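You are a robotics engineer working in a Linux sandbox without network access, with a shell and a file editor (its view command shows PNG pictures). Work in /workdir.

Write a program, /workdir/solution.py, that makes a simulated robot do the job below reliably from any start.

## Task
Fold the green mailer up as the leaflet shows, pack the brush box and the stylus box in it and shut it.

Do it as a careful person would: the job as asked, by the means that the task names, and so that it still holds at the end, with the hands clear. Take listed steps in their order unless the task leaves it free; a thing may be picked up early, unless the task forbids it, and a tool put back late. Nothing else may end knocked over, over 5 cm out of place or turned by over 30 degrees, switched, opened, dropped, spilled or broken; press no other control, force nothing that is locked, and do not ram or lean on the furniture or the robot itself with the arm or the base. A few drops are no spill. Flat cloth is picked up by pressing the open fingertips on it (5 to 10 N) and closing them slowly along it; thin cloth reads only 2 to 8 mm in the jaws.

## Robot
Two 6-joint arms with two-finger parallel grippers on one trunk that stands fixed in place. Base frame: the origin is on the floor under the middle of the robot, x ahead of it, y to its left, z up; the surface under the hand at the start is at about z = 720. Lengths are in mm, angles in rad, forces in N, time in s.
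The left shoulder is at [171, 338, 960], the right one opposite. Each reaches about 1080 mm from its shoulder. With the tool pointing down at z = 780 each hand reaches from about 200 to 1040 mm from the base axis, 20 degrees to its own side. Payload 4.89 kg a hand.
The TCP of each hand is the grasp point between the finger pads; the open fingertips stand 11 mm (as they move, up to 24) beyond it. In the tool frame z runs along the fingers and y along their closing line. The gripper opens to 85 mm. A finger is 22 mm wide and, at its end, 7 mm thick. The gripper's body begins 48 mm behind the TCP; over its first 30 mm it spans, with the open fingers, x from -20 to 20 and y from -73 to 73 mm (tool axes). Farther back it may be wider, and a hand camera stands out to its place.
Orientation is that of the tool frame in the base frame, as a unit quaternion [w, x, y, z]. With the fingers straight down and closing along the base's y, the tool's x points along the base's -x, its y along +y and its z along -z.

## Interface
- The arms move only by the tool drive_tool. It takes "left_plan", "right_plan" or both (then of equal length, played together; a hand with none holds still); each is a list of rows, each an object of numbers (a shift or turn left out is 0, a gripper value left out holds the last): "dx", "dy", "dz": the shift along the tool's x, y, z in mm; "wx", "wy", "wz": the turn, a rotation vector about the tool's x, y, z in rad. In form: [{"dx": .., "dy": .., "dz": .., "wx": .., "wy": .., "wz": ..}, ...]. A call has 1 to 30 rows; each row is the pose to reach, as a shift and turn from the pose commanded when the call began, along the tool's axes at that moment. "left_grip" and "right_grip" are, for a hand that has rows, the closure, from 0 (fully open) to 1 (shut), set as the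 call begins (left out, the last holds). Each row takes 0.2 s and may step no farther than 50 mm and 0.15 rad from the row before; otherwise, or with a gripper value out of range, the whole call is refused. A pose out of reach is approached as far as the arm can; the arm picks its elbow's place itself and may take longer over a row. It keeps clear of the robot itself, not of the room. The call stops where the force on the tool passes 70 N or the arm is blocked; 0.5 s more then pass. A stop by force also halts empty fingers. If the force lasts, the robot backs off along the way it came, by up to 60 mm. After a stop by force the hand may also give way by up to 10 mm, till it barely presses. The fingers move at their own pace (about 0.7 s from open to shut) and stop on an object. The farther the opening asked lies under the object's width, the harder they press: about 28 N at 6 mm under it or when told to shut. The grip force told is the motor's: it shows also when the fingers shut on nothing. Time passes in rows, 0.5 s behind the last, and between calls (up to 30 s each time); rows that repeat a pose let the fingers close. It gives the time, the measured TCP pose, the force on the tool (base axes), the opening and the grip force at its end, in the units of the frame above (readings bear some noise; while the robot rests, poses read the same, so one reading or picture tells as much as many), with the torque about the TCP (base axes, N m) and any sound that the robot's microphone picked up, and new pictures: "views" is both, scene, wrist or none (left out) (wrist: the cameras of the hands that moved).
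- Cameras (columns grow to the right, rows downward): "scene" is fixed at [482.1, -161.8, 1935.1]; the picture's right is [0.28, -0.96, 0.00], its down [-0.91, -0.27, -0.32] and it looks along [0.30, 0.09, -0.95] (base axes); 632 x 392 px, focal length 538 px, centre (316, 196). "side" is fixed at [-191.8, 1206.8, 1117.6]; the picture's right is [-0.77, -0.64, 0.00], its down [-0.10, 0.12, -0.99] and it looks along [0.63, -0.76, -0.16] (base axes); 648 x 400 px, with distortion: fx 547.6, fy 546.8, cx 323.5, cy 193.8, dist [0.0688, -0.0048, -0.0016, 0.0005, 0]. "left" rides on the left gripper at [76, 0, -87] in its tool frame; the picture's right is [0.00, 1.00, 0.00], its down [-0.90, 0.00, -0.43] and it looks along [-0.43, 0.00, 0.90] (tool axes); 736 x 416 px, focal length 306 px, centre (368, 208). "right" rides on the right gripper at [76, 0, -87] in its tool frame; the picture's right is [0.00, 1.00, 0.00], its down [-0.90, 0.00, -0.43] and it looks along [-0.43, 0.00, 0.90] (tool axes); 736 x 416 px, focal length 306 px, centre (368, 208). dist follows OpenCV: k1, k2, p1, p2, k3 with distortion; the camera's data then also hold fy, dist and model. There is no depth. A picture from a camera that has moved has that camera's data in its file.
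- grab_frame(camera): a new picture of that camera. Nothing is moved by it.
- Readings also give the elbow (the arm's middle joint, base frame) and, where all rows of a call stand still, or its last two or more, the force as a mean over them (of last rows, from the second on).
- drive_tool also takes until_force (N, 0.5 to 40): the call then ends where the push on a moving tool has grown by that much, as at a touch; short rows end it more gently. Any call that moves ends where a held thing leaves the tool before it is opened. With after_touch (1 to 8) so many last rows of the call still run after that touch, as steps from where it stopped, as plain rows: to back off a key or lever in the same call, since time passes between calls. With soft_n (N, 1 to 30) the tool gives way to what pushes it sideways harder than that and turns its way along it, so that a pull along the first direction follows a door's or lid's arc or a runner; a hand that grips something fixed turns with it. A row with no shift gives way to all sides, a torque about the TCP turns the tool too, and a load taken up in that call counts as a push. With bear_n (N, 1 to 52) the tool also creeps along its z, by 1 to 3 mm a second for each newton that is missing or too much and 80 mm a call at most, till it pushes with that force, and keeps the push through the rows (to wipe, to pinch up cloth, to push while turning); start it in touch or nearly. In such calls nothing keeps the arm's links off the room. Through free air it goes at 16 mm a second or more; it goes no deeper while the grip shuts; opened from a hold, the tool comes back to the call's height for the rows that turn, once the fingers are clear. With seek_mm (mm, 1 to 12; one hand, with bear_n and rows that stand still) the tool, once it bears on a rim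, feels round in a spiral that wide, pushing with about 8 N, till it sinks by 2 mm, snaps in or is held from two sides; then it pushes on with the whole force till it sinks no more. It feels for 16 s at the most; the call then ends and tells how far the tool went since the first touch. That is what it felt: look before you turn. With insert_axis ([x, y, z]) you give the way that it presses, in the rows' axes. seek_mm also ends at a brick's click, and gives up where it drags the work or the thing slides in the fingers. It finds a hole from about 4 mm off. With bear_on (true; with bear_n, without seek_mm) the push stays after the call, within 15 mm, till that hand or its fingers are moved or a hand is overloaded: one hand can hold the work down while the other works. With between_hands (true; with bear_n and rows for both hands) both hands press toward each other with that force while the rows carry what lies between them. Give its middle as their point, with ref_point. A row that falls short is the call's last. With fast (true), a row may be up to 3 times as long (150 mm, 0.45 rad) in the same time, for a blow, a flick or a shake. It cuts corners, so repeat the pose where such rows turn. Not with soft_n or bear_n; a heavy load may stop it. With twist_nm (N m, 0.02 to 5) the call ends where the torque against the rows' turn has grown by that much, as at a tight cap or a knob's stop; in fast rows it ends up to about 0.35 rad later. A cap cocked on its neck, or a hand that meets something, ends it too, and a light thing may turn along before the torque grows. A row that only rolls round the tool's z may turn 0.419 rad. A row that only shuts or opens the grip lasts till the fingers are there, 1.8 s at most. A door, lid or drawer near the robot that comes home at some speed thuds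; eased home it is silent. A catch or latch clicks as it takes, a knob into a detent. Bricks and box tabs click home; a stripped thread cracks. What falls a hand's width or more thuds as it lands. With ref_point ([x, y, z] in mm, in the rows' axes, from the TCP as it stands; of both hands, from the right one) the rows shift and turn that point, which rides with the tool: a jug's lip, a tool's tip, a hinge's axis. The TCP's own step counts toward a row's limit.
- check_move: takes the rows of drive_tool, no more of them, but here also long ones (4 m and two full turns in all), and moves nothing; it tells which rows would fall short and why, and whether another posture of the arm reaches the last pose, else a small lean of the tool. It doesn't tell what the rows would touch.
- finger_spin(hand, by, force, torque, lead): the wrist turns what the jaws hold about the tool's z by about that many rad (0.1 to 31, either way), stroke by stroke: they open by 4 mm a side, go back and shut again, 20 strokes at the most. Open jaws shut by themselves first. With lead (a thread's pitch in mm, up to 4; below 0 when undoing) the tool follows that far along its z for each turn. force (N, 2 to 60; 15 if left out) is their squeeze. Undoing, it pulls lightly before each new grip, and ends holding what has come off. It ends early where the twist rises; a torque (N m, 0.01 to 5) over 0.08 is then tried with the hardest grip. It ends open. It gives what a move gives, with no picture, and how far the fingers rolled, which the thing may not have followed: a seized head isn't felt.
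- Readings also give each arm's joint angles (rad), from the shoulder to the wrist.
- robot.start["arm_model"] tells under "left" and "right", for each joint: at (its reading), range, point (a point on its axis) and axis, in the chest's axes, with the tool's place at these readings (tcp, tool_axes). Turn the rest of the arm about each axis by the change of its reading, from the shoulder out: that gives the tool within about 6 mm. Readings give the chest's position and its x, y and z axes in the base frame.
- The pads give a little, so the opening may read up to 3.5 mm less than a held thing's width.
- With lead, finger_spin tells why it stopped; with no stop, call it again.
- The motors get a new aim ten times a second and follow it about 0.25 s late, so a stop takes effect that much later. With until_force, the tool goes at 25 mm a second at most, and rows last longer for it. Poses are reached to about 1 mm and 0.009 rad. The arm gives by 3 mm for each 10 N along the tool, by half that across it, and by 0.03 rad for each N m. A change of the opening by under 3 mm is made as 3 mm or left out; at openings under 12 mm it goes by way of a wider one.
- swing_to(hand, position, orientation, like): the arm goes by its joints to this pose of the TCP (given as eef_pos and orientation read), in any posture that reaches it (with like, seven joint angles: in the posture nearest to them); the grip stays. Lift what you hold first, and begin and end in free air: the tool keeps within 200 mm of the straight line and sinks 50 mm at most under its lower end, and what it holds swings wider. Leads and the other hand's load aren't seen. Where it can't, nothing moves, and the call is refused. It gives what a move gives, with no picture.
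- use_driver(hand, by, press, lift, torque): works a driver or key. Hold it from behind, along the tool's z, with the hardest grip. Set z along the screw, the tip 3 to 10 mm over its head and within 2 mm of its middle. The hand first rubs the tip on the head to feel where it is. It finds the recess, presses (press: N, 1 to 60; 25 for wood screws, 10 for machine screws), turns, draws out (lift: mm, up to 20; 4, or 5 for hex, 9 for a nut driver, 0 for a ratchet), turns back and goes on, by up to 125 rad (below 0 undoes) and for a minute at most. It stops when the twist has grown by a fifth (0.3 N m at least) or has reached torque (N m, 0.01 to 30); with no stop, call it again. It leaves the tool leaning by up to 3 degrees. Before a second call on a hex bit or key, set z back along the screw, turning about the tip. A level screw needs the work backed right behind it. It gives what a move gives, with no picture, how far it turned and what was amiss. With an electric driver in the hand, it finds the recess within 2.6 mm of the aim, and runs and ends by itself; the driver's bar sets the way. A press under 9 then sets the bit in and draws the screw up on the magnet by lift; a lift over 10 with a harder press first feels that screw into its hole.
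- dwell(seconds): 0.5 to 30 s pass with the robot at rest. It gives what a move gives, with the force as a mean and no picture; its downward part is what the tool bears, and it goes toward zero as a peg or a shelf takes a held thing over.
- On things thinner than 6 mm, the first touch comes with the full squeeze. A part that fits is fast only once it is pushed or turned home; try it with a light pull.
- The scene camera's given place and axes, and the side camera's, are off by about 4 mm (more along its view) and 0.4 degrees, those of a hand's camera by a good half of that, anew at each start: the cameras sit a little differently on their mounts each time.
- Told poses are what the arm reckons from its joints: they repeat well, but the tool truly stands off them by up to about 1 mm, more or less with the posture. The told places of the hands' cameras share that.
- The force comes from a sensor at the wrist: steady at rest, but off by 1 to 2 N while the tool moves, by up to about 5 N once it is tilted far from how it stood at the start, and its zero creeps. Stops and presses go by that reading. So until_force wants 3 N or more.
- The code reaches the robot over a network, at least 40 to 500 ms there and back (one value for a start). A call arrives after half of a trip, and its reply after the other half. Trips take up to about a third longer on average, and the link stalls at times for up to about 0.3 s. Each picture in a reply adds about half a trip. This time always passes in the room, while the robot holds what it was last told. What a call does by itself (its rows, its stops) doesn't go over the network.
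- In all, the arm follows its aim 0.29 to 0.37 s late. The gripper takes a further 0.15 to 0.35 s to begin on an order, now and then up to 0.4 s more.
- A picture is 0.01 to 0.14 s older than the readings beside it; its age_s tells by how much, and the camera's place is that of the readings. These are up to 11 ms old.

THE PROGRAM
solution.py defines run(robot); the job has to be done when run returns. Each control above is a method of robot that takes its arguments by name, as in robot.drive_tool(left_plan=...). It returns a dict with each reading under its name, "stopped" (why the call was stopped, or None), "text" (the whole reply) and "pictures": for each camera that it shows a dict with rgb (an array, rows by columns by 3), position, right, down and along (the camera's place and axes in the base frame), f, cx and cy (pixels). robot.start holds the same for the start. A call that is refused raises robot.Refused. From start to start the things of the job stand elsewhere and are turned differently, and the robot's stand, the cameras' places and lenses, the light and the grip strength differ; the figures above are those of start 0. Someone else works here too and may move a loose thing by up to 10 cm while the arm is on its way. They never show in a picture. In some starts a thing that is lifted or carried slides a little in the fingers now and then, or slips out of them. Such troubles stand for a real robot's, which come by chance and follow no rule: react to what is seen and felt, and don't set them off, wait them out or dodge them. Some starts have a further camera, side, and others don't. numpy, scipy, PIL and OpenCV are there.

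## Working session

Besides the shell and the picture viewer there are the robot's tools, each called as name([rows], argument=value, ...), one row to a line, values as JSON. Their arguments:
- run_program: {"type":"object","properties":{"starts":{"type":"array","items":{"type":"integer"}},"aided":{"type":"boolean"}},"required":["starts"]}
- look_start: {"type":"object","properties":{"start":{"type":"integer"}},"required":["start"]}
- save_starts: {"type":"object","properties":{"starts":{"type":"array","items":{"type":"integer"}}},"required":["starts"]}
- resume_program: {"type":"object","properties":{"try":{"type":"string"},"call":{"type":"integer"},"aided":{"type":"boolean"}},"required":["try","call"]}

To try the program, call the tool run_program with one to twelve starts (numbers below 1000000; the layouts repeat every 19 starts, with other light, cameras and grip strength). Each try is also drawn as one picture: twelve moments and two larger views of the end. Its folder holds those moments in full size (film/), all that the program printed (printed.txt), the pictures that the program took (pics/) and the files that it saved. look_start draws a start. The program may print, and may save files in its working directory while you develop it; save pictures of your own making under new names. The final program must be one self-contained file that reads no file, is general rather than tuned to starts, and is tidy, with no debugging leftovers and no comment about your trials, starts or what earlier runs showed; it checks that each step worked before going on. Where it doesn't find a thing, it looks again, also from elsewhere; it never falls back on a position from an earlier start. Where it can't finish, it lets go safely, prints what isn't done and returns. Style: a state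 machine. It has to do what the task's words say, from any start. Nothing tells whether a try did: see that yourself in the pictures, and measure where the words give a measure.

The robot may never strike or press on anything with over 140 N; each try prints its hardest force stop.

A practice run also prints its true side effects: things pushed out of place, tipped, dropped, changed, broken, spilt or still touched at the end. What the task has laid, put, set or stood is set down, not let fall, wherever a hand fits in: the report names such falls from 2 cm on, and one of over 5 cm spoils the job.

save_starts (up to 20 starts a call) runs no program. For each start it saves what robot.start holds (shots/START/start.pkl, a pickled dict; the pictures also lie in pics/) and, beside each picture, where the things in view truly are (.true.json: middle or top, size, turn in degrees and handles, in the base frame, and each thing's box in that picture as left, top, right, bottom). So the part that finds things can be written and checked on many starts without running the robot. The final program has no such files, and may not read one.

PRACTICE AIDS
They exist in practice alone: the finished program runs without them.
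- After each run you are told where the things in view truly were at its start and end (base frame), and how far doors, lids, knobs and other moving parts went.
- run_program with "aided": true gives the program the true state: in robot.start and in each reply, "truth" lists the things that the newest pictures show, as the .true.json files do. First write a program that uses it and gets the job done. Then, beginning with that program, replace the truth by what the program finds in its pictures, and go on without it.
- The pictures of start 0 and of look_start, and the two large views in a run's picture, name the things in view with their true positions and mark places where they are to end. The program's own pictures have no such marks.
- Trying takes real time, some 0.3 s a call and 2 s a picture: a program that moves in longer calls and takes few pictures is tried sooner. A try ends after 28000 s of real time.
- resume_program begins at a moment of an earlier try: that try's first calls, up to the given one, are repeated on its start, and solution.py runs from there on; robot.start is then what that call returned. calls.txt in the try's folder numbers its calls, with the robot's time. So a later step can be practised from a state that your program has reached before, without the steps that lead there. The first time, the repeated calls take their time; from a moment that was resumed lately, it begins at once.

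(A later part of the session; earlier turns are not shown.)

View /workdir/tmp/ov0.png

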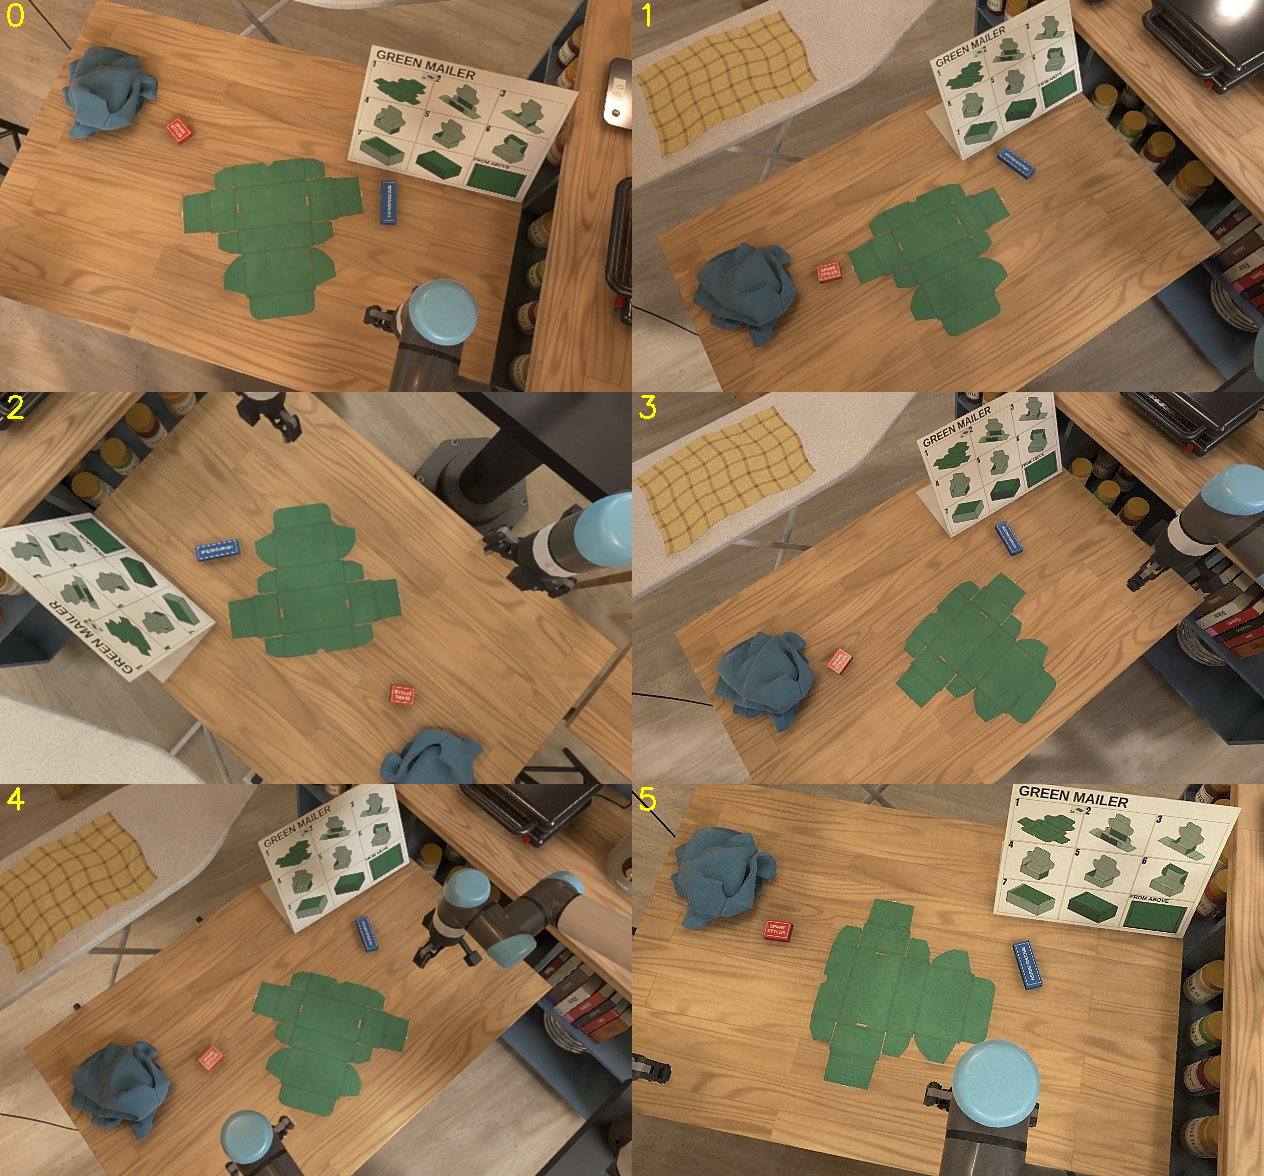

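View /workdir/tmp/ov1.png

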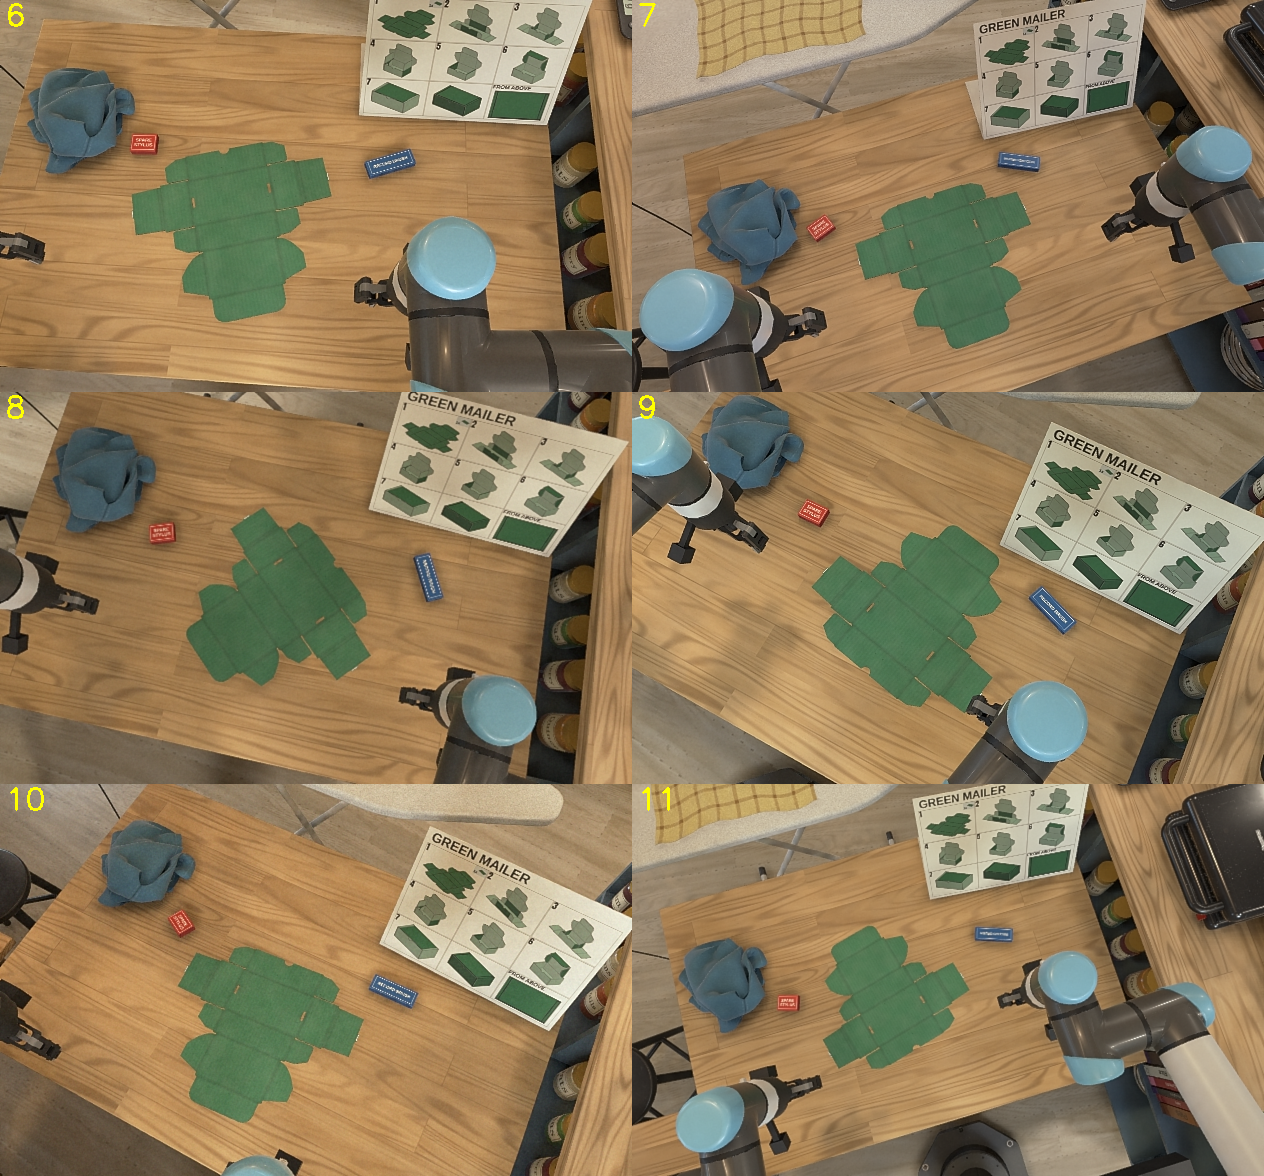

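View /workdir/tmp/ov2.png

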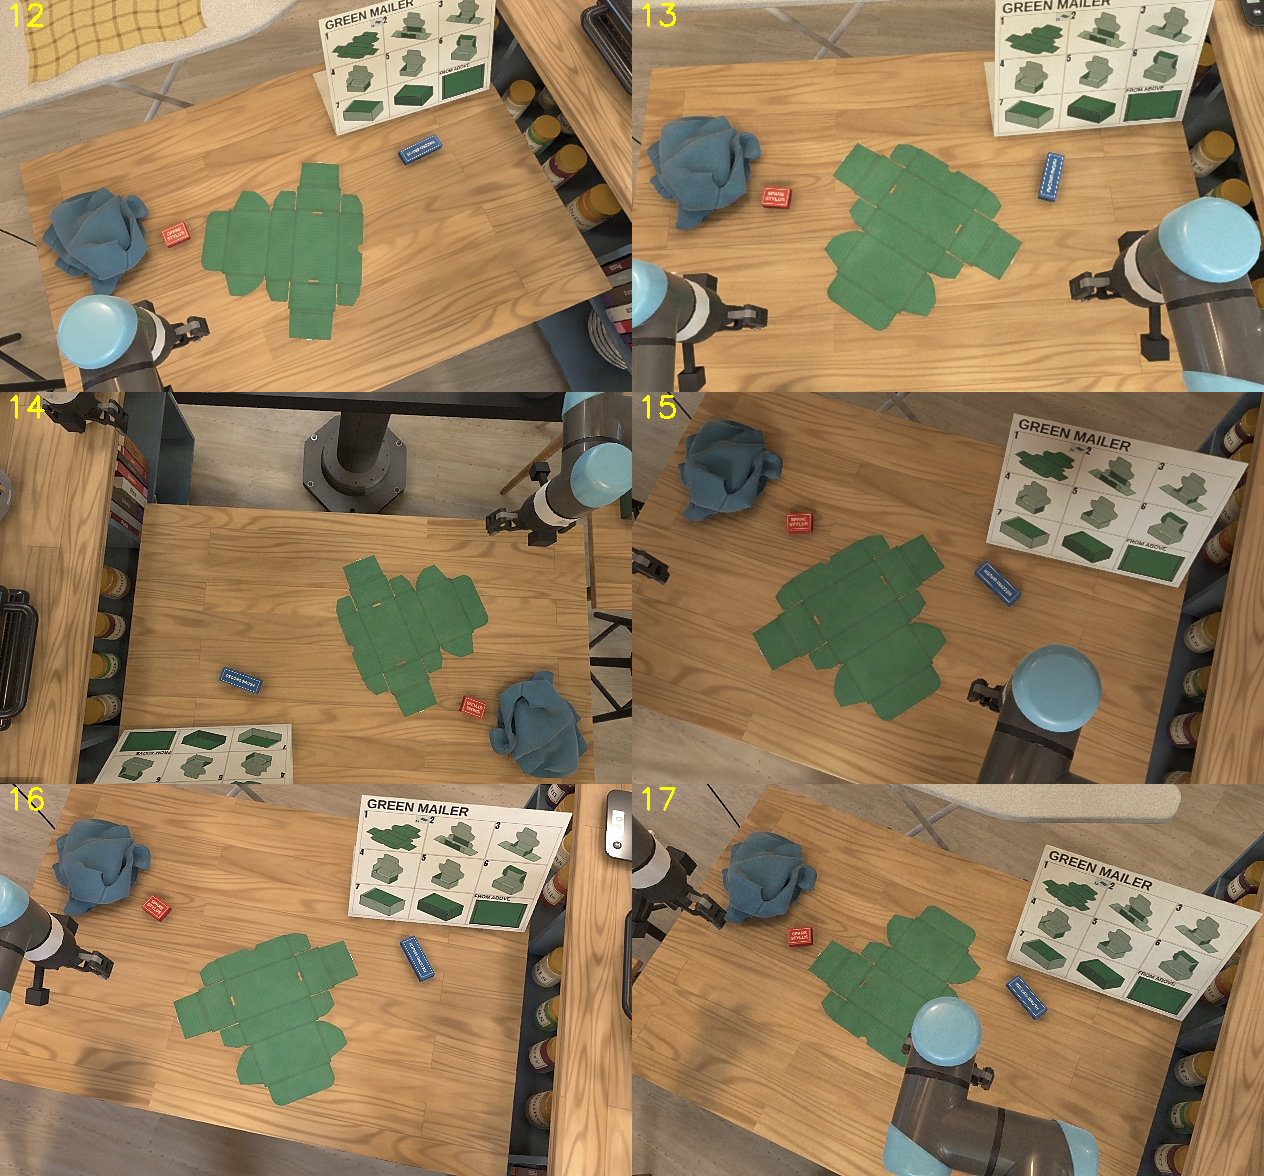

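```bash
cd /workdir; cat > tmp/m2.py <<'E'
import pickle,json,numpy as np,cv2,collections
A=collections.defaultdict(list)
names=set()
for s in range(19):
    d=pickle.load(open(f'shots/{s}/start.pkl','rb'))
    T={}
    for c in d['pictures']:
        for t in json.load(open(f'shots/{s}/pics/000_{c}.true.json'))['things']:
            T[t['name']]=t
    names|=set(T)
    m=T['green mailer'];c=np.array(m['centre']);a=np.radians(m['yaw'])
    R=np.array([[np.cos(a),-np.sin(a),0],[np.sin(a),np.cos(a),0],[0,0,1]])
    for n,t in T.items():
        if n.startswith('green'):
            for k in('centre','pivot','top'):
                if k in t:A[n,k].append((np.array(t[k])-c)@R)
            if 'handles' in t:A[n,'h'].append((np.array(t['handles'][0])-c)@R)
            if 'axis' in t:A[n,'axis'].append(np.array(t['axis'])@R)
            if 'shut_open' in t:A[n,'so'].append(t['shut_open']+[t['now']])
for k in sorted(A):print(k,len(A[k]),np.mean(A[k],0).round(1),np.std(A[k],0).round(1))
print(names)
E
python3 tmp/m2.py
```

```text
('green mailer', 'centre') 19 [0. 0. 0.] [0. 0. 0.]
('green mailer back wall', 'axis') 11 [ 1. -0.  0.] [0. 0. 0.]
('green mailer back wall', 'centre') 11 [ 0.3 80.7  0. ] [0.5 0.3 0. ]
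('green mailer back wall', 'pivot') 11 [ 0.3 51.8  0. ] [0.5 0.4 0. ]
('green mailer back wall', 'so') 11 [90.  0.  0.] [0. 0. 0.]
('green mailer front wall', 'axis') 7 [-1.  0.  0.] [0. 0. 0.]
('green mailer front wall', 'centre') 7 [  0.  -80.3   0. ] [0.5 0.5 0. ]
('green mailer front wall', 'pivot') 7 [ -0.2 -51.4   0. ] [0.4 0.5 0. ]
('green mailer front wall', 'so') 7 [90.  0.  0.] [0. 0. 0.]
('green mailer inside', 'top') 19 [0.1 4.1 2. ] [0.3 0.3 0. ]
('green mailer left back ear', 'axis') 14 [0. 1. 0.] [0. 0. 0.]
('green mailer left back ear', 'centre') 14 [-107.2   79.3    0. ] [0.6 0.6 0. ]
('green mailer left back ear', 'h') 14 [-124.3   75.4    0. ] [0.5 0.7 0. ]
('green mailer left back ear', 'pivot') 14 [-84.7  81.3   0. ] [0.6 0.7 0. ]
('green mailer left back ear', 'so') 14 [90.  0.  0.] [0. 0. 0.]
('green mailer left front ear', 'axis') 6 [-0.  1.  0.] [0. 0. 0.]
('green mailer left front ear', 'centre') 6 [-107.3  -79.1    0. ] [0.5 0.7 0. ]
('green mailer left front ear', 'h') 6 [-124.4  -75.1    0. ] [0.7 1.  0. ]
('green mailer left front ear', 'pivot') 6 [-84.7 -81.1   0. ] [0.6 0.7 0. ]
('green mailer left front ear', 'so') 6 [90.  0.  0.] [0. 0. 0.]
('green mailer left inner wall', 'axis') 12 [-0.  1.  0.] [0. 0. 0.]
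('green mailer left inner wall', 'centre') 12 [-181.3    0.     0. ] [0.4 1.  0. ]
('green mailer left inner wall', 'h') 12 [-202.1    0.     0. ] [0.3 1.1 0. ]
('green mailer left inner wall', 'pivot') 12 [-1.531e+02  1.000e-01  0.000e+00] [0.3 0.9 0. ]
('green mailer left inner wall', 'so') 12 [90.  0.  0.] [0. 0. 0.]
('green mailer left lid wing', 'axis') 15 [0. 1. 0.] [0. 0. 0.]
('green mailer left lid wing', 'centre') 15 [-97.9 159.9   0. ] [0.8 0.7 0. ]
('green mailer left lid wing', 'h') 15 [-117.8  170.2    0. ] [0.9 0.6 0. ]
('green mailer left lid wing', 'pivot') 15 [-76.8 157.9   0. ] [0.7 0.4 0. ]
('green mailer left lid wing', 'so') 15 [90.  0.  0.] [0. 0. 0.]
('green mailer left outer wall', 'axis') 11 [0. 1. 0.] [0. 0. 0.]
('green mailer left outer wall', 'centre') 11 [-1.175e+02  1.000e-01  0.000e+00] [0.3 0.6 0. ]
('green mailer left outer wall', 'pivot') 11 [-88.3   0.1   0. ] [0.4 0.5 0. ]
('green mailer left outer wall', 'so') 11 [90.  0.  0.] [0. 0. 0.]
('green mailer left wall top', 'axis') 11 [0. 1. 0.] [0. 0. 0.]
('green mailer left wall top', 'centre') 11 [-150.     0.2    0. ] [0.3 0.9 0. ]
('green mailer left wall top', 'pivot') 11 [-146.2    0.     0. ] [0.4 0.9 0. ]
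('green mailer left wall top', 'so') 11 [90.  0.  0.] [0. 0. 0.]
('green mailer lid', 'axis') 13 [1. 0. 0.] [0. 0. 0.]
('green mailer lid', 'centre') 13 [  0.3 159.6   0. ] [0.8 0.5 0. ]
('green mailer lid', 'pivot') 13 [  0.3 109.6   0. ] [0.7 0.4 0. ]
('green mailer lid', 'so') 13 [90.  0.  0.] [0. 0. 0.]
('green mailer right back ear', 'axis') 14 [ 0. -1.  0.] [0. 0. 0.]
('green mailer right back ear', 'centre') 14 [107.6  79.1   0. ] [0.7 0.7 0. ]
('green mailer right back ear', 'h') 14 [124.5  75.2   0. ] [0.5 0.7 0. ]
('green mailer right back ear', 'pivot') 14 [84.9 81.3  0. ] [0.7 0.6 0. ]
('green mailer right back ear', 'so') 14 [90.  0.  0.] [0. 0. 0.]
('green mailer right front ear', 'axis') 9 [ 0. -1.  0.] [0. 0. 0.]
('green mailer right front ear', 'centre') 9 [107.5 -79.4   0. ] [0.5 0.9 0. ]
('green mailer right front ear', 'h') 9 [124.2 -75.5   0. ] [0.6 0.7 0. ]
('green mailer right front ear', 'pivot') 9 [ 84.7 -81.3   0. ] [0.5 0.6 0. ]
('green mailer right front ear', 'so') 9 [90.  0.  0.] [0. 0. 0.]
('green mailer right inner wall', 'axis') 11 [-0. -1.  0.] [0. 0. 0.]
('green mailer right inner wall', 'centre') 11 [ 1.814e+02 -1.000e-01  0.000e+00] [0.4 0.9 0. ]
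('green mailer right inner wall', 'h') 11 [202.2  -0.3   0. ] [0.3 0.9 0. ]
('green mailer right inner wall', 'pivot') 11 [153.1  -0.2   0. ] [0.3 0.8 0. ]
('green mailer right inner wall', 'so') 11 [90.  0.  0.] [0. 0. 0.]
('green mailer right lid wing', 'axis') 13 [-0. -1.  0.] [0. 0. 0.]
('green mailer right lid wing', 'centre') 13 [ 98.4 159.7   0. ] [1.1 0.6 0. ]
('green mailer right lid wing', 'h') 13 [118.2 170.    0. ] [1.  0.8 0. ]
('green mailer right lid wing', 'pivot') 13 [ 77.2 157.9   0. ] [1.  0.6 0. ]
('green mailer right lid wing', 'so') 13 [90.  0.  0.] [0. 0. 0.]
('green mailer right outer wall', 'axis') 10 [ 0. -1.  0.] [0. 0. 0.]
('green mailer right outer wall', 'centre') 10 [ 1.175e+02 -1.000e-01  0.000e+00] [0.5 0.7 0. ]
('green mailer right outer wall', 'pivot') 10 [88.3  0.1  0. ] [0.3 0.5 0. ]
('green mailer right outer wall', 'so') 10 [90.  0.  0.] [0. 0. 0.]
('green mailer right wall top', 'axis') 11 [-0. -1.  0.] [0. 0. 0.]
('green mailer right wall top', 'centre') 11 [ 1.498e+02 -1.000e-01  0.000e+00] [0.4 0.9 0. ]
('green mailer right wall top', 'pivot') 11 [146.4  -0.2   0. ] [0.4 0.7 0. ]
('green mailer right wall top', 'so') 11 [90.  0.  0.] [0. 0. 0.]
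('green mailer tuck flap', 'axis') 13 [1. 0. 0.] [0. 0. 0.]
('green mailer tuck flap', 'centre') 13 [2.000e-01 2.348e+02 0.000e+00] [1.2 0.4 0. ]
('green mailer tuck flap', 'h') 13 [  0.3 252.3   0. ] [1.3 0.4 0. ]
('green mailer tuck flap', 'pivot') 13 [2.000e-01 2.091e+02 0.000e+00] [1.  0.4 0. ]
('green mailer tuck flap', 'so') 13 [90.  0.  0.] [0. 0. 0.]
{'green mailer left outer wall', 'green mailer front wall', 'brush box', 'green mailer right wall top', 'green mailer inside', 'blue shorts', 'green mailer right inner wall', 'green mailer tuck flap', 'green mailer right back ear', 'green mailer left inner wall', 'green mailer left front ear', 'green mailer right front ear', 'stylus box', 'green mailer right lid wing', 'green mailer', 'green mailer left wall top', 'green mailer back wall', 'green mailer left back ear', 'green mailer lid', 'green mailer right outer wall', 'green mailer left lid wing', 'sandwich press switch'}
```

```bash
cd /workdir; cat > tmp/bp.py <<'E'
import pickle,numpy as np
def bp(p,u,v,z):
    d=p['along']+p['right']*(u-p['cx'])/p['f']+p['down']*(v-p['cy'])/p['f']
    return (p['position']+d*(z-p['position'][2])/d[2]).round(0)
p=pickle.load(open('shots/0/start.pkl','rb'))['pictures']['scene']
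for uv in [(348,160),(522,203),(98,0),(0,180),(0,296),(366,392),(487,392),(530,180),(110,90),(62,90),(158,90),(110,138)]: print(uv,bp(p,*uv,720))
for z in (900,950,1000): print(bp(p,372,45,z),bp(p,578,92,z))
p=pickle.load(open('shots/14/start.pkl','rb'))['pictures']['scene']
for uv in [(145,111),(588,134),(593,380),(121,332),(292,333)]: print(uv,bp(p,*uv,720))
p=pickle.load(open('shots/12/start.pkl','rb'))['pictures']['scene']
for uv in [(20,163),(610,293),(335,135),(490,93),(314,74)]: print(uv,bp(p,*uv,720))
E
python3 tmp/bp.py
```

```text
(348, 160) [983. -95. 720.]
(522, 203) [ 994. -519.  720.]
(98, 0) [1241.  679.  720.]
(0, 180) [695. 693. 720.]
(0, 296) [445. 565. 720.]
(366, 392) [ 482. -273.  720.]
(487, 392) [ 555. -519.  720.]
(530, 180) [1057. -528.  720.]
(110, 90) [996. 537. 720.]
(62, 90) [961. 655. 720.]
(158, 90) [1031.  420.  720.]
(110, 138) [873. 484. 720.]
[1191.  -83.  900.] [1203. -541.  900.]
[1157.  -86.  950.] [1168. -522.  950.]
[1123.  -90. 1000.] [1134. -504. 1000.]
(145, 111) [ 443. -622.  720.]
(588, 134) [454. 591. 720.]
(593, 380) [1093.  573.  720.]
(121, 332) [1031. -622.  720.]
(292, 333) [1013. -187.  720.]
(20, 163) [1243.  578.  720.]
(610, 293) [ 432. -599.  720.]
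(335, 135) [1027. -173.  720.]
(490, 93) [ 989. -593.  720.]
(314, 74) [1211. -189.  720.]
```

```bash
cd /workdir; cat > tmp/base0.py <<'E'
import numpy as np, cv2, pickle
from scipy.spatial.transform import Rotation as Rot, Slerp
def q2R(q): return Rot.from_quat([q[1],q[2],q[3],q[0]]).as_matrix()
def R2q(R):
    q=Rot.from_matrix(R).as_quat(); return [float(q[3]),float(q[0]),float(q[1]),float(q[2])]
def frame(z,x):
    z=np.array(z,float);z/=np.linalg.norm(z);x=np.array(x,float);x-=z*(x@z);x/=np.linalg.norm(x)
    return np.c_[x,np.cross(z,x),z]
class B:
    def __init__(s,robot):
        s.r=robot;s.last=robot.start
        s.cmd={h:(np.array(s.last[h+'_eef_pos'],float),q2R(s.last[h+'_orientation'])) for h in('left','right')}
    def go(s,h,p,R=None,step=40,rstep=0.12,**kw):
        p0,R0=s.cmd[h];p=np.array(p,float);R=R0 if R is None else R
        rv=Rot.from_matrix(R0.T@R).as_rotvec()
        n=int(max(1,np.ceil(np.linalg.norm(p-p0)/step),np.ceil(np.linalg.norm(rv)/rstep)))
        assert n<=30,n
        rows=[]
        for i in range(1,n+1):
            d=R0.T@(p-p0)*i/n;w=rv*i/n
            rows.append(dict(zip(('dx','dy','dz','wx','wy','wz'),map(float,[*d,*w]))))
        r=s.r.drive_tool(**{h+'_plan':rows},**kw);s.last=r
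        s.cmd[h]=(p,R)
        if r['stopped']: s.cmd[h]=(np.array(r[h+'_eef_pos'],float),q2R(r[h+'_orientation']))
        print(r['text'])
        return r
E
cat tmp/base0.py > solution.py; cat >> solution.py <<'E'
def campose(c,along,down):
    Rc=frame(along,down)  # x=down,z=along
    Tc=frame([-0.4315,0,0.9021],[-0.9021,0,-0.4315])
    R=Rc@Tc.T
    return np.array(c)-R@np.array([76,0,-87.]),R
def run(robot):
    b=B(robot)
    n=np.array([0.85,0,-0.53])
    for tgt,d in (((1050,-307,860),330),((1060,-200,880),210),((1060,-400,880),210),((1030,-400,820),210),((1030,-200,820),210)):
        p,R=campose(np.array(tgt)-n*d,n,[0,0,1])
        b.go('right',p,R,views='wrist',right_grip=0)
    D=frame([0,0,-1],[-1,0,0])
    b.go('right',[700,-250,1000],D)
    for c in ((830,40,1000),(720,0,1000),(870,-70,900),(790,140,900),(700,-10,900),(900,70,900)):
        p,R=campose(c,[0,0,-1],[0.92,0.39,0])
        b.go('right',p,R,views='wrist')
E
```

```text
(no output)
```

run_program(starts=[0], aided=true)

```text
start 0: the program ran to its end; ended at 26 s after 12 calls; force stops 0; side effects: none; picture: runs/002_start0/film.png
truly, at the start (base frame, mm): green mailer middle [826.0, 44.0, 721.0], turned 113.0 degrees; brush box middle [906.0, -216.0, 729.0], turned -166.0 degrees; green mailer inside top [822.0, 42.0, 723.0], turned 113.0 degrees; stylus box middle [938.0, 320.0, 729.0], turned -123.0 degrees; green mailer left lid wing middle [718.0, -109.0, 721.0], turned to 0.0 degrees (shut 90.0, open 0.0); green mailer tuck flap middle [610.0, -49.0, 721.0], turned to -0.0 degrees (shut 90.0, open 0.0); green mailer lid middle [679.0, -19.0, 721.0], turned to -0.0 degrees (shut 90.0, open 0.0); green mailer left back ear middle [796.0, -86.0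, 721.0], turned to 0.0 degrees (shut 90.0, open 0.0); sandwich press switch middle [770.0, -659.0, 928.0], turned to -7.0 degrees (shut -7.0, open 7.0); green mailer back wall middle [752.0, 12.0, 721.0], turned to -0.0 degrees (shut 90.0, open 0.0); green mailer left inner wall middle [898.0, -123.0, 721.0], turned to -0.0 degrees (shut 90.0, open 0.0)
truly, at the end (base frame, mm): green mailer middle [826.0, 44.0, 721.0], turned 113.0 degrees; brush box middle [906.0, -216.0, 729.0], turned -166.0 degrees; green mailer inside top [822.0, 42.0, 723.0], turned 113.0 degrees; stylus box middle [938.0, 320.0, 729.0], turned -123.0 degrees; green mailer left wall top middle [885.0, -94.0, 721.0], turned to -0.0 degrees (shut 90.0, open 0.0); green mailer left inner wall middle [898.0, -123.0, 721.0], turned to -0.0 degrees (shut 90.0, open 0.0); green mailer left outer wall middle [872.0, -64.0, 721.0], turned to -0.0 degrees (shut 90.0, open 0.0); green mailer left back ear middle [796.0, -86.0, 721.0], turned to 0.0 degrees (shut 90.0, open 0.0); green mailer left front ear middle [941.0, -23.0, 721.0], turned to -0.0 degrees (shut 90.0, open 0.0); green mailer left lid wing middle [718.0, -109.0, 721.0], turned to 0.0 degrees (shut 90.0, open 0.0); green mailer back wall middle [752.0, 12.0, 721.0], turned to -0.0 degrees (shut 90.0, open 0.0); green mailer lid middle [679.0, -19.0, 721.0], turned to -0.0 degrees (shut 90.0, open 0.0); green mailer front wall middle [899.0, 76.0, 721.0], turned to 0.0 degrees (shut 90.0, open 0.0); green mailer tuck flap middle [610.0, -49.0, 721.0], turned to -0.0 degrees (shut 90.0, open 0.0); green mailer right back ear middle [711.0, 111.0, 721.0], turned to 0.0 degrees (shut 90.0, open 0.0); green mailer right outer wall middle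 [779.0, 152.0, 721.0], turned to -0.0 degrees (shut 90.0, open 0.0)
truly, parts that move: green mailer left lid wing turns from 90 (shut) to 0 (open) degrees: 0 at the start, 0 to 0 on the way, 0 at the end; green mailer tuck flap turns from 90 (shut) to 0 (open) degrees: -0 at the start, -0 to -0 on the way, -0 at the end; green mailer lid turns from 90 (shut) to 0 (open) degrees: -0 at the start, -0 to -0 on the way, -0 at the end; green mailer left back ear turns from 90 (shut) to 0 (open) degrees: 0 at the start, 0 to 0 on the way, 0 at the end; sandwich press switch turns from -7 (shut) to 7 (open) degrees: -7 at the start, -7 to -7 on the way, -7 at the end; green mailer back wall turns from 90 (shut) to 0 (open) degrees: -0 at the start, -0 to -0 on the way, -0 at the end; green mailer left inner wall turns from 90 (shut) to 0 (open) degrees: -0 at the start, -0 to -0 on the way, -0 at the end; green mailer left wall top turns from 90 (shut) to 0 (open) degrees: -0 at the start, -0 to -0 on the way, -0 at the end
0.02, 0.01, 0.0]
left_finger_gap: 85.3
left_grip_force: 0.0
left_joint angles: [-0.935, -0.291, 0.0, 2.059, 1.768, 1.571, -0.935]
left_elbow: [-7.2, 318.0, 1367.0]
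right_eef_pos: [802.6, -11.4, 828.3]
right_orientation: [-0.136, -0.125, 0.982, -0.026]
right_wrist_force: [-0.3, 0.2, 0.5]
right_moment: [-0.04, -0.05, 0.03]
right_finger_gap: 85.3
right_grip_force: 0.1
right_joint angles: [0.342, 1.403, 0.0, 0.019, 1.147, 1.564, 0.087]
right_elbow: [452.1, -273.1, 1031.0]
right hand out of reach, approached as far as the arm can: row 5 (row 5: joint 3 at its end (1 is at the shoulder); short by 25.0 mm and 0.0 rad)
right joints allow a turn about the tool's z of: [2.967, -3.142]
chest position: [0.2, 0.1, 959.9]
chest axes: [[1.0, 0.0001, 0.0], [-0.0001, 1.0, 0.0], [0.0, 0.0, 1.0]]
time_s: 23.5
left_eef_pos: [383.6, 631.7, 1048.3]
left_orientation: [0.0, 0.0, 1.0, 0.0]
left_wrist_force: [0.1, -0.6, 0.0]
left_moment: [0.07, 0.01, 0.0]
left_finger_gap: 85.3
left_grip_force: 0.0
left_joint angles: [-0.934, -0.291, 0.0, 2.059, 1.768, 1.571, -0.935]
left_elbow: [-7.2, 318.0, 1367.0]
right_eef_pos: [693.8, -148.1, 806.4]
right_orientation: [-0.135, -0.124, 0.983, -0.026]
right_wrist_force: [-0.6, 0.6, 0.5]
right_moment: [-0.1, -0.07, 0.05]
right_finger_gap: 85.3
right_grip_force: 0.0
right_joint angles: [0.22, 0.798, 0.0, 1.281, 1.805, 1.597, -0.03]
right_elbow: [355.1, -347.1, 1257.1]
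right joints allow a turn about the tool's z of: [2.967, -2.967]
chest position: [0.2, 0.0, 959.9]
chest axes: [[1.0, -0.0001, 0.0], [0.0001, 1.0, 0.0001], [0.0, -0.0001, 1.0]]
time_s: 25.8
left_eef_pos: [383.5, 632.0, 1048.3]
left_orientation: [0.0, 0.0, 1.0, 0.0]
left_wrist_force: [0.2, 0.2, -0.6]
left_moment: [-0.03, 0.04, 0.01]
left_finger_gap: 85.3
left_grip_force: 0.0
left_joint angles: [-0.934, -0.291, 0.0, 2.059, 1.768, 1.571, -0.935]
left_elbow: [-7.2, 318.0, 1367.0]
right_eef_pos: [848.3, -110.2, 834.1]
right_orientation: [-0.133, -0.125, 0.983, -0.026]
right_wrist_force: [-0.9, 0.4, 0.4]
right_moment: [-0.07, -0.13, 0.04]
right_finger_gap: 85.3
right_grip_force: 0.1
right_joint angles: [0.223, 1.384, 0.0, 0.045, 1.159, 1.597, -0.026]
right_elbow: [465.9, -321.0, 1039.0]
right hand out of reach, approached as far as the arm can: row 5 (row 5: joint 3 at its end (1 is at the shoulder); short by 19.0 mm and 0.0 rad)
right joints allow a turn about the tool's z of: [2.967, -2.967]
chest position: [0.2, 0.1, 959.9]
chest axes: [[1.0, 0.0, 0.0], [0.0, 1.0, 0.0], [0.0, 0.0, 1.0]]
```

```bash
cd /workdir/runs/002_start0; ls . pics film; cat calls.txt; grep -i "reach\|stop" printed.txt; python3 -c "
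import cv2,numpy as np,glob
f=sorted(glob.glob('pics/*right.png'));print(f)
ims=[cv2.rotate(cv2.imread(x),cv2.ROTATE_180) for x in f]
cv2.imwrite('../../tmp/a.png',cv2.resize(ims[-11],None,fx=2,fy=2,interpolation=cv2.INTER_CUBIC))
cv2.imwrite('../../tmp/b.png',np.vstack([np.hstack(ims[-10:-8]),np.hstack(ims[-8:-6])]))
cv2.imwrite('../../tmp/c.png',np.vstack([np.hstack(ims[-6:-4]),np.hstack(ims[-4:-2]),np.hstack(ims[-2:])]))
"
```

```text
.:
calls.txt
film
film.png
pics
printed.txt
solution.py

film:
00_0s.png
01_0s.png
02_7s.png
03_7s.png
04_13s.png
05_13s.png
06_19s.png
07_19s.png
08_26s.png
09_26s.png
10_26s.png
11_26s.png

pics:
000_left.json
000_left.png
000_right.json
000_right.png
000_scene.json
000_scene.png
000_side.json
000_side.png
001_right.json
001_right.png
002_right.json
002_right.png
003_right.json
003_right.png
005_right.json
005_right.png
006_right.json
006_right.png
009_right.json
009_right.png
010_right.json
010_right.png
011_right.json
011_right.png
013_right.json
013_right.png
014_right.json
014_right.png
015_right.json
015_right.png
1 2.4 s drive_tool
2 4.5 s drive_tool
3 6.7 s drive_tool
4 8.2 s drive_tool
5 10.3 s drive_tool
6 12.9 s drive_tool
7 15.3 s drive_tool
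8 17.2 s drive_tool
9 19.2 s drive_tool
10 21.3 s drive_tool
11 23.5 s drive_tool
12 25.8 s drive_tool
right hand out of reach, approached as far as the arm can: row 6 (row 6: joint 3 at its end (1 is at the shoulder); short by 11.0 mm and 0.017 rad)
right hand out of reach, approached as far as the arm can: row 5 (row 5: joint 3 at its end (1 is at the shoulder); short by 25.0 mm and 0.0 rad)
right hand out of reach, approached as far as the arm can: row 5 (row 5: joint 3 at its end (1 is at the shoulder); short by 19.0 mm and 0.0 rad)
['pics/000_right.png', 'pics/001_right.png', 'pics/002_right.png', 'pics/003_right.png', 'pics/005_right.png', 'pics/006_right.png', 'pics/009_right.png', 'pics/010_right.png', 'pics/011_right.png', 'pics/013_right.png', 'pics/014_right.png', 'pics/015_right.png']
```

View /workdir/tmp/b.png

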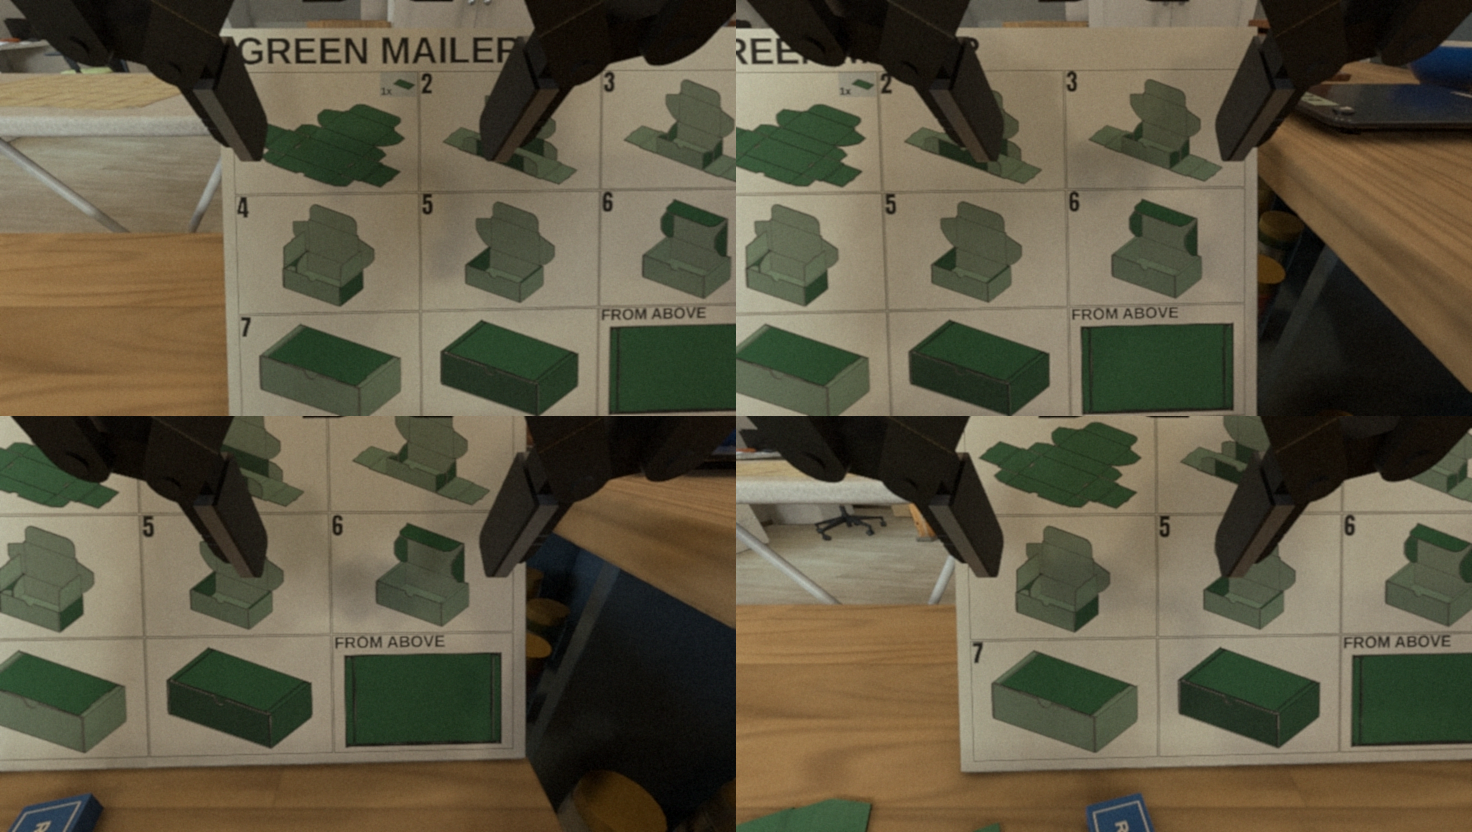

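View /workdir/tmp/c.png

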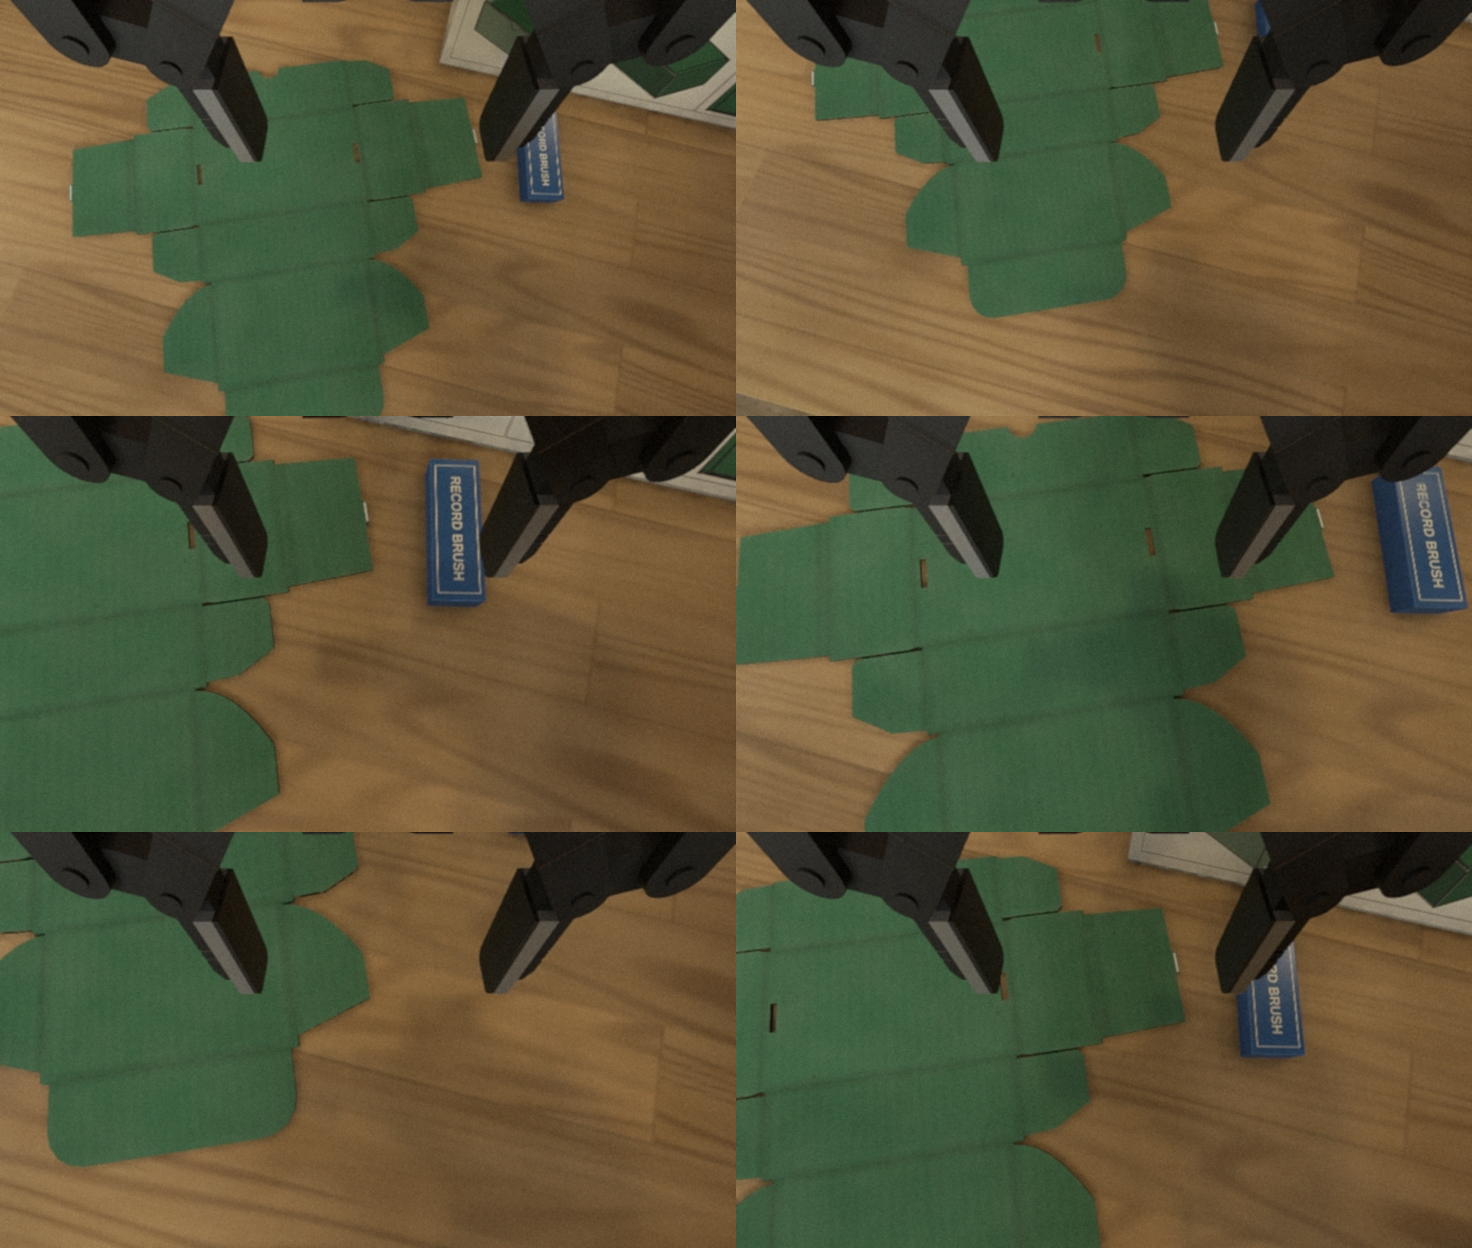

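```bash
cd /workdir; cat > tmp/rect.py <<'E'
import cv2,numpy as np,json
def load(p):
    d=json.load(open(p+'.json'));d={k:(np.array(v) if isinstance(v,list) else v) for k,v in d.items()};d['rgb']=cv2.imread(p+'.png')[:,:,::-1].copy();return d
def proj(p,P):
    d=P-p['position'];z=d@p['along'];return p['cx']+p['f']*(d@p['right'])/z,p['cy']+p['f']*(d@p['down'])/z
if __name__=='__main__':
    a=np.radians(113.3);R=np.array([[np.cos(a),-np.sin(a),0],[np.sin(a),np.cos(a),0],[0,0,1]])
    S=4
    def rect(n,x0,x1,y0,y1):
        p=load(f'runs/002_start0/pics/{n}_right')
        X,Y=np.meshgrid(np.arange(x0,x1,1/S),np.arange(y0,y1,1/S))
        P=np.stack([X,Y,X*0],-1)@R.T+[826,44,723]
        u,v=proj(p,P)
        im=cv2.remap(p['rgb'][:,:,::-1],(u-.5).astype('f4'),(v-.5).astype('f4'),cv2.INTER_CUBIC)
        im=cv2.convertScaleAbs(im,alpha=1.6)
        for x in range(x0,x1,10):
            for y in range(y0,y1,10): cv2.circle(im,((x-x0)*S,(y-y0)*S),1,(255,255,255),-1)
            if x%20==0:cv2.putText(im,str(x),((x-x0)*S-12,12),0,.4,(0,255,255))
        for y in range(y0,y1,10):
            if y%20==0:cv2.putText(im,str(y),(0,(y-y0)*S+4),0,.4,(0,255,255))
        return im
    cv2.imwrite('tmp/a.png',np.hstack([rect('015',-220,20,-120,140),rect('014',-140,0,20,280)]))
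    f=lambda n:cv2.rotate(cv2.imread(f'runs/002_start0/pics/{n}_right.png'),cv2.ROTATE_180)
    A,B_,C=f('002'),f('003'),f('006')
    t=[f('001')[60:260,150:600]]
    cv2.imwrite('tmp/b.png',cv2.convertScaleAbs(cv2.resize(np.hstack([B_[70:410,170:520],C[0:340,220:570]]),None,fx=2,fy=2,interpolation=cv2.INTER_CUBIC),alpha=1.5))
E
python3 tmp/rect.py
```

```text
(no output)
```

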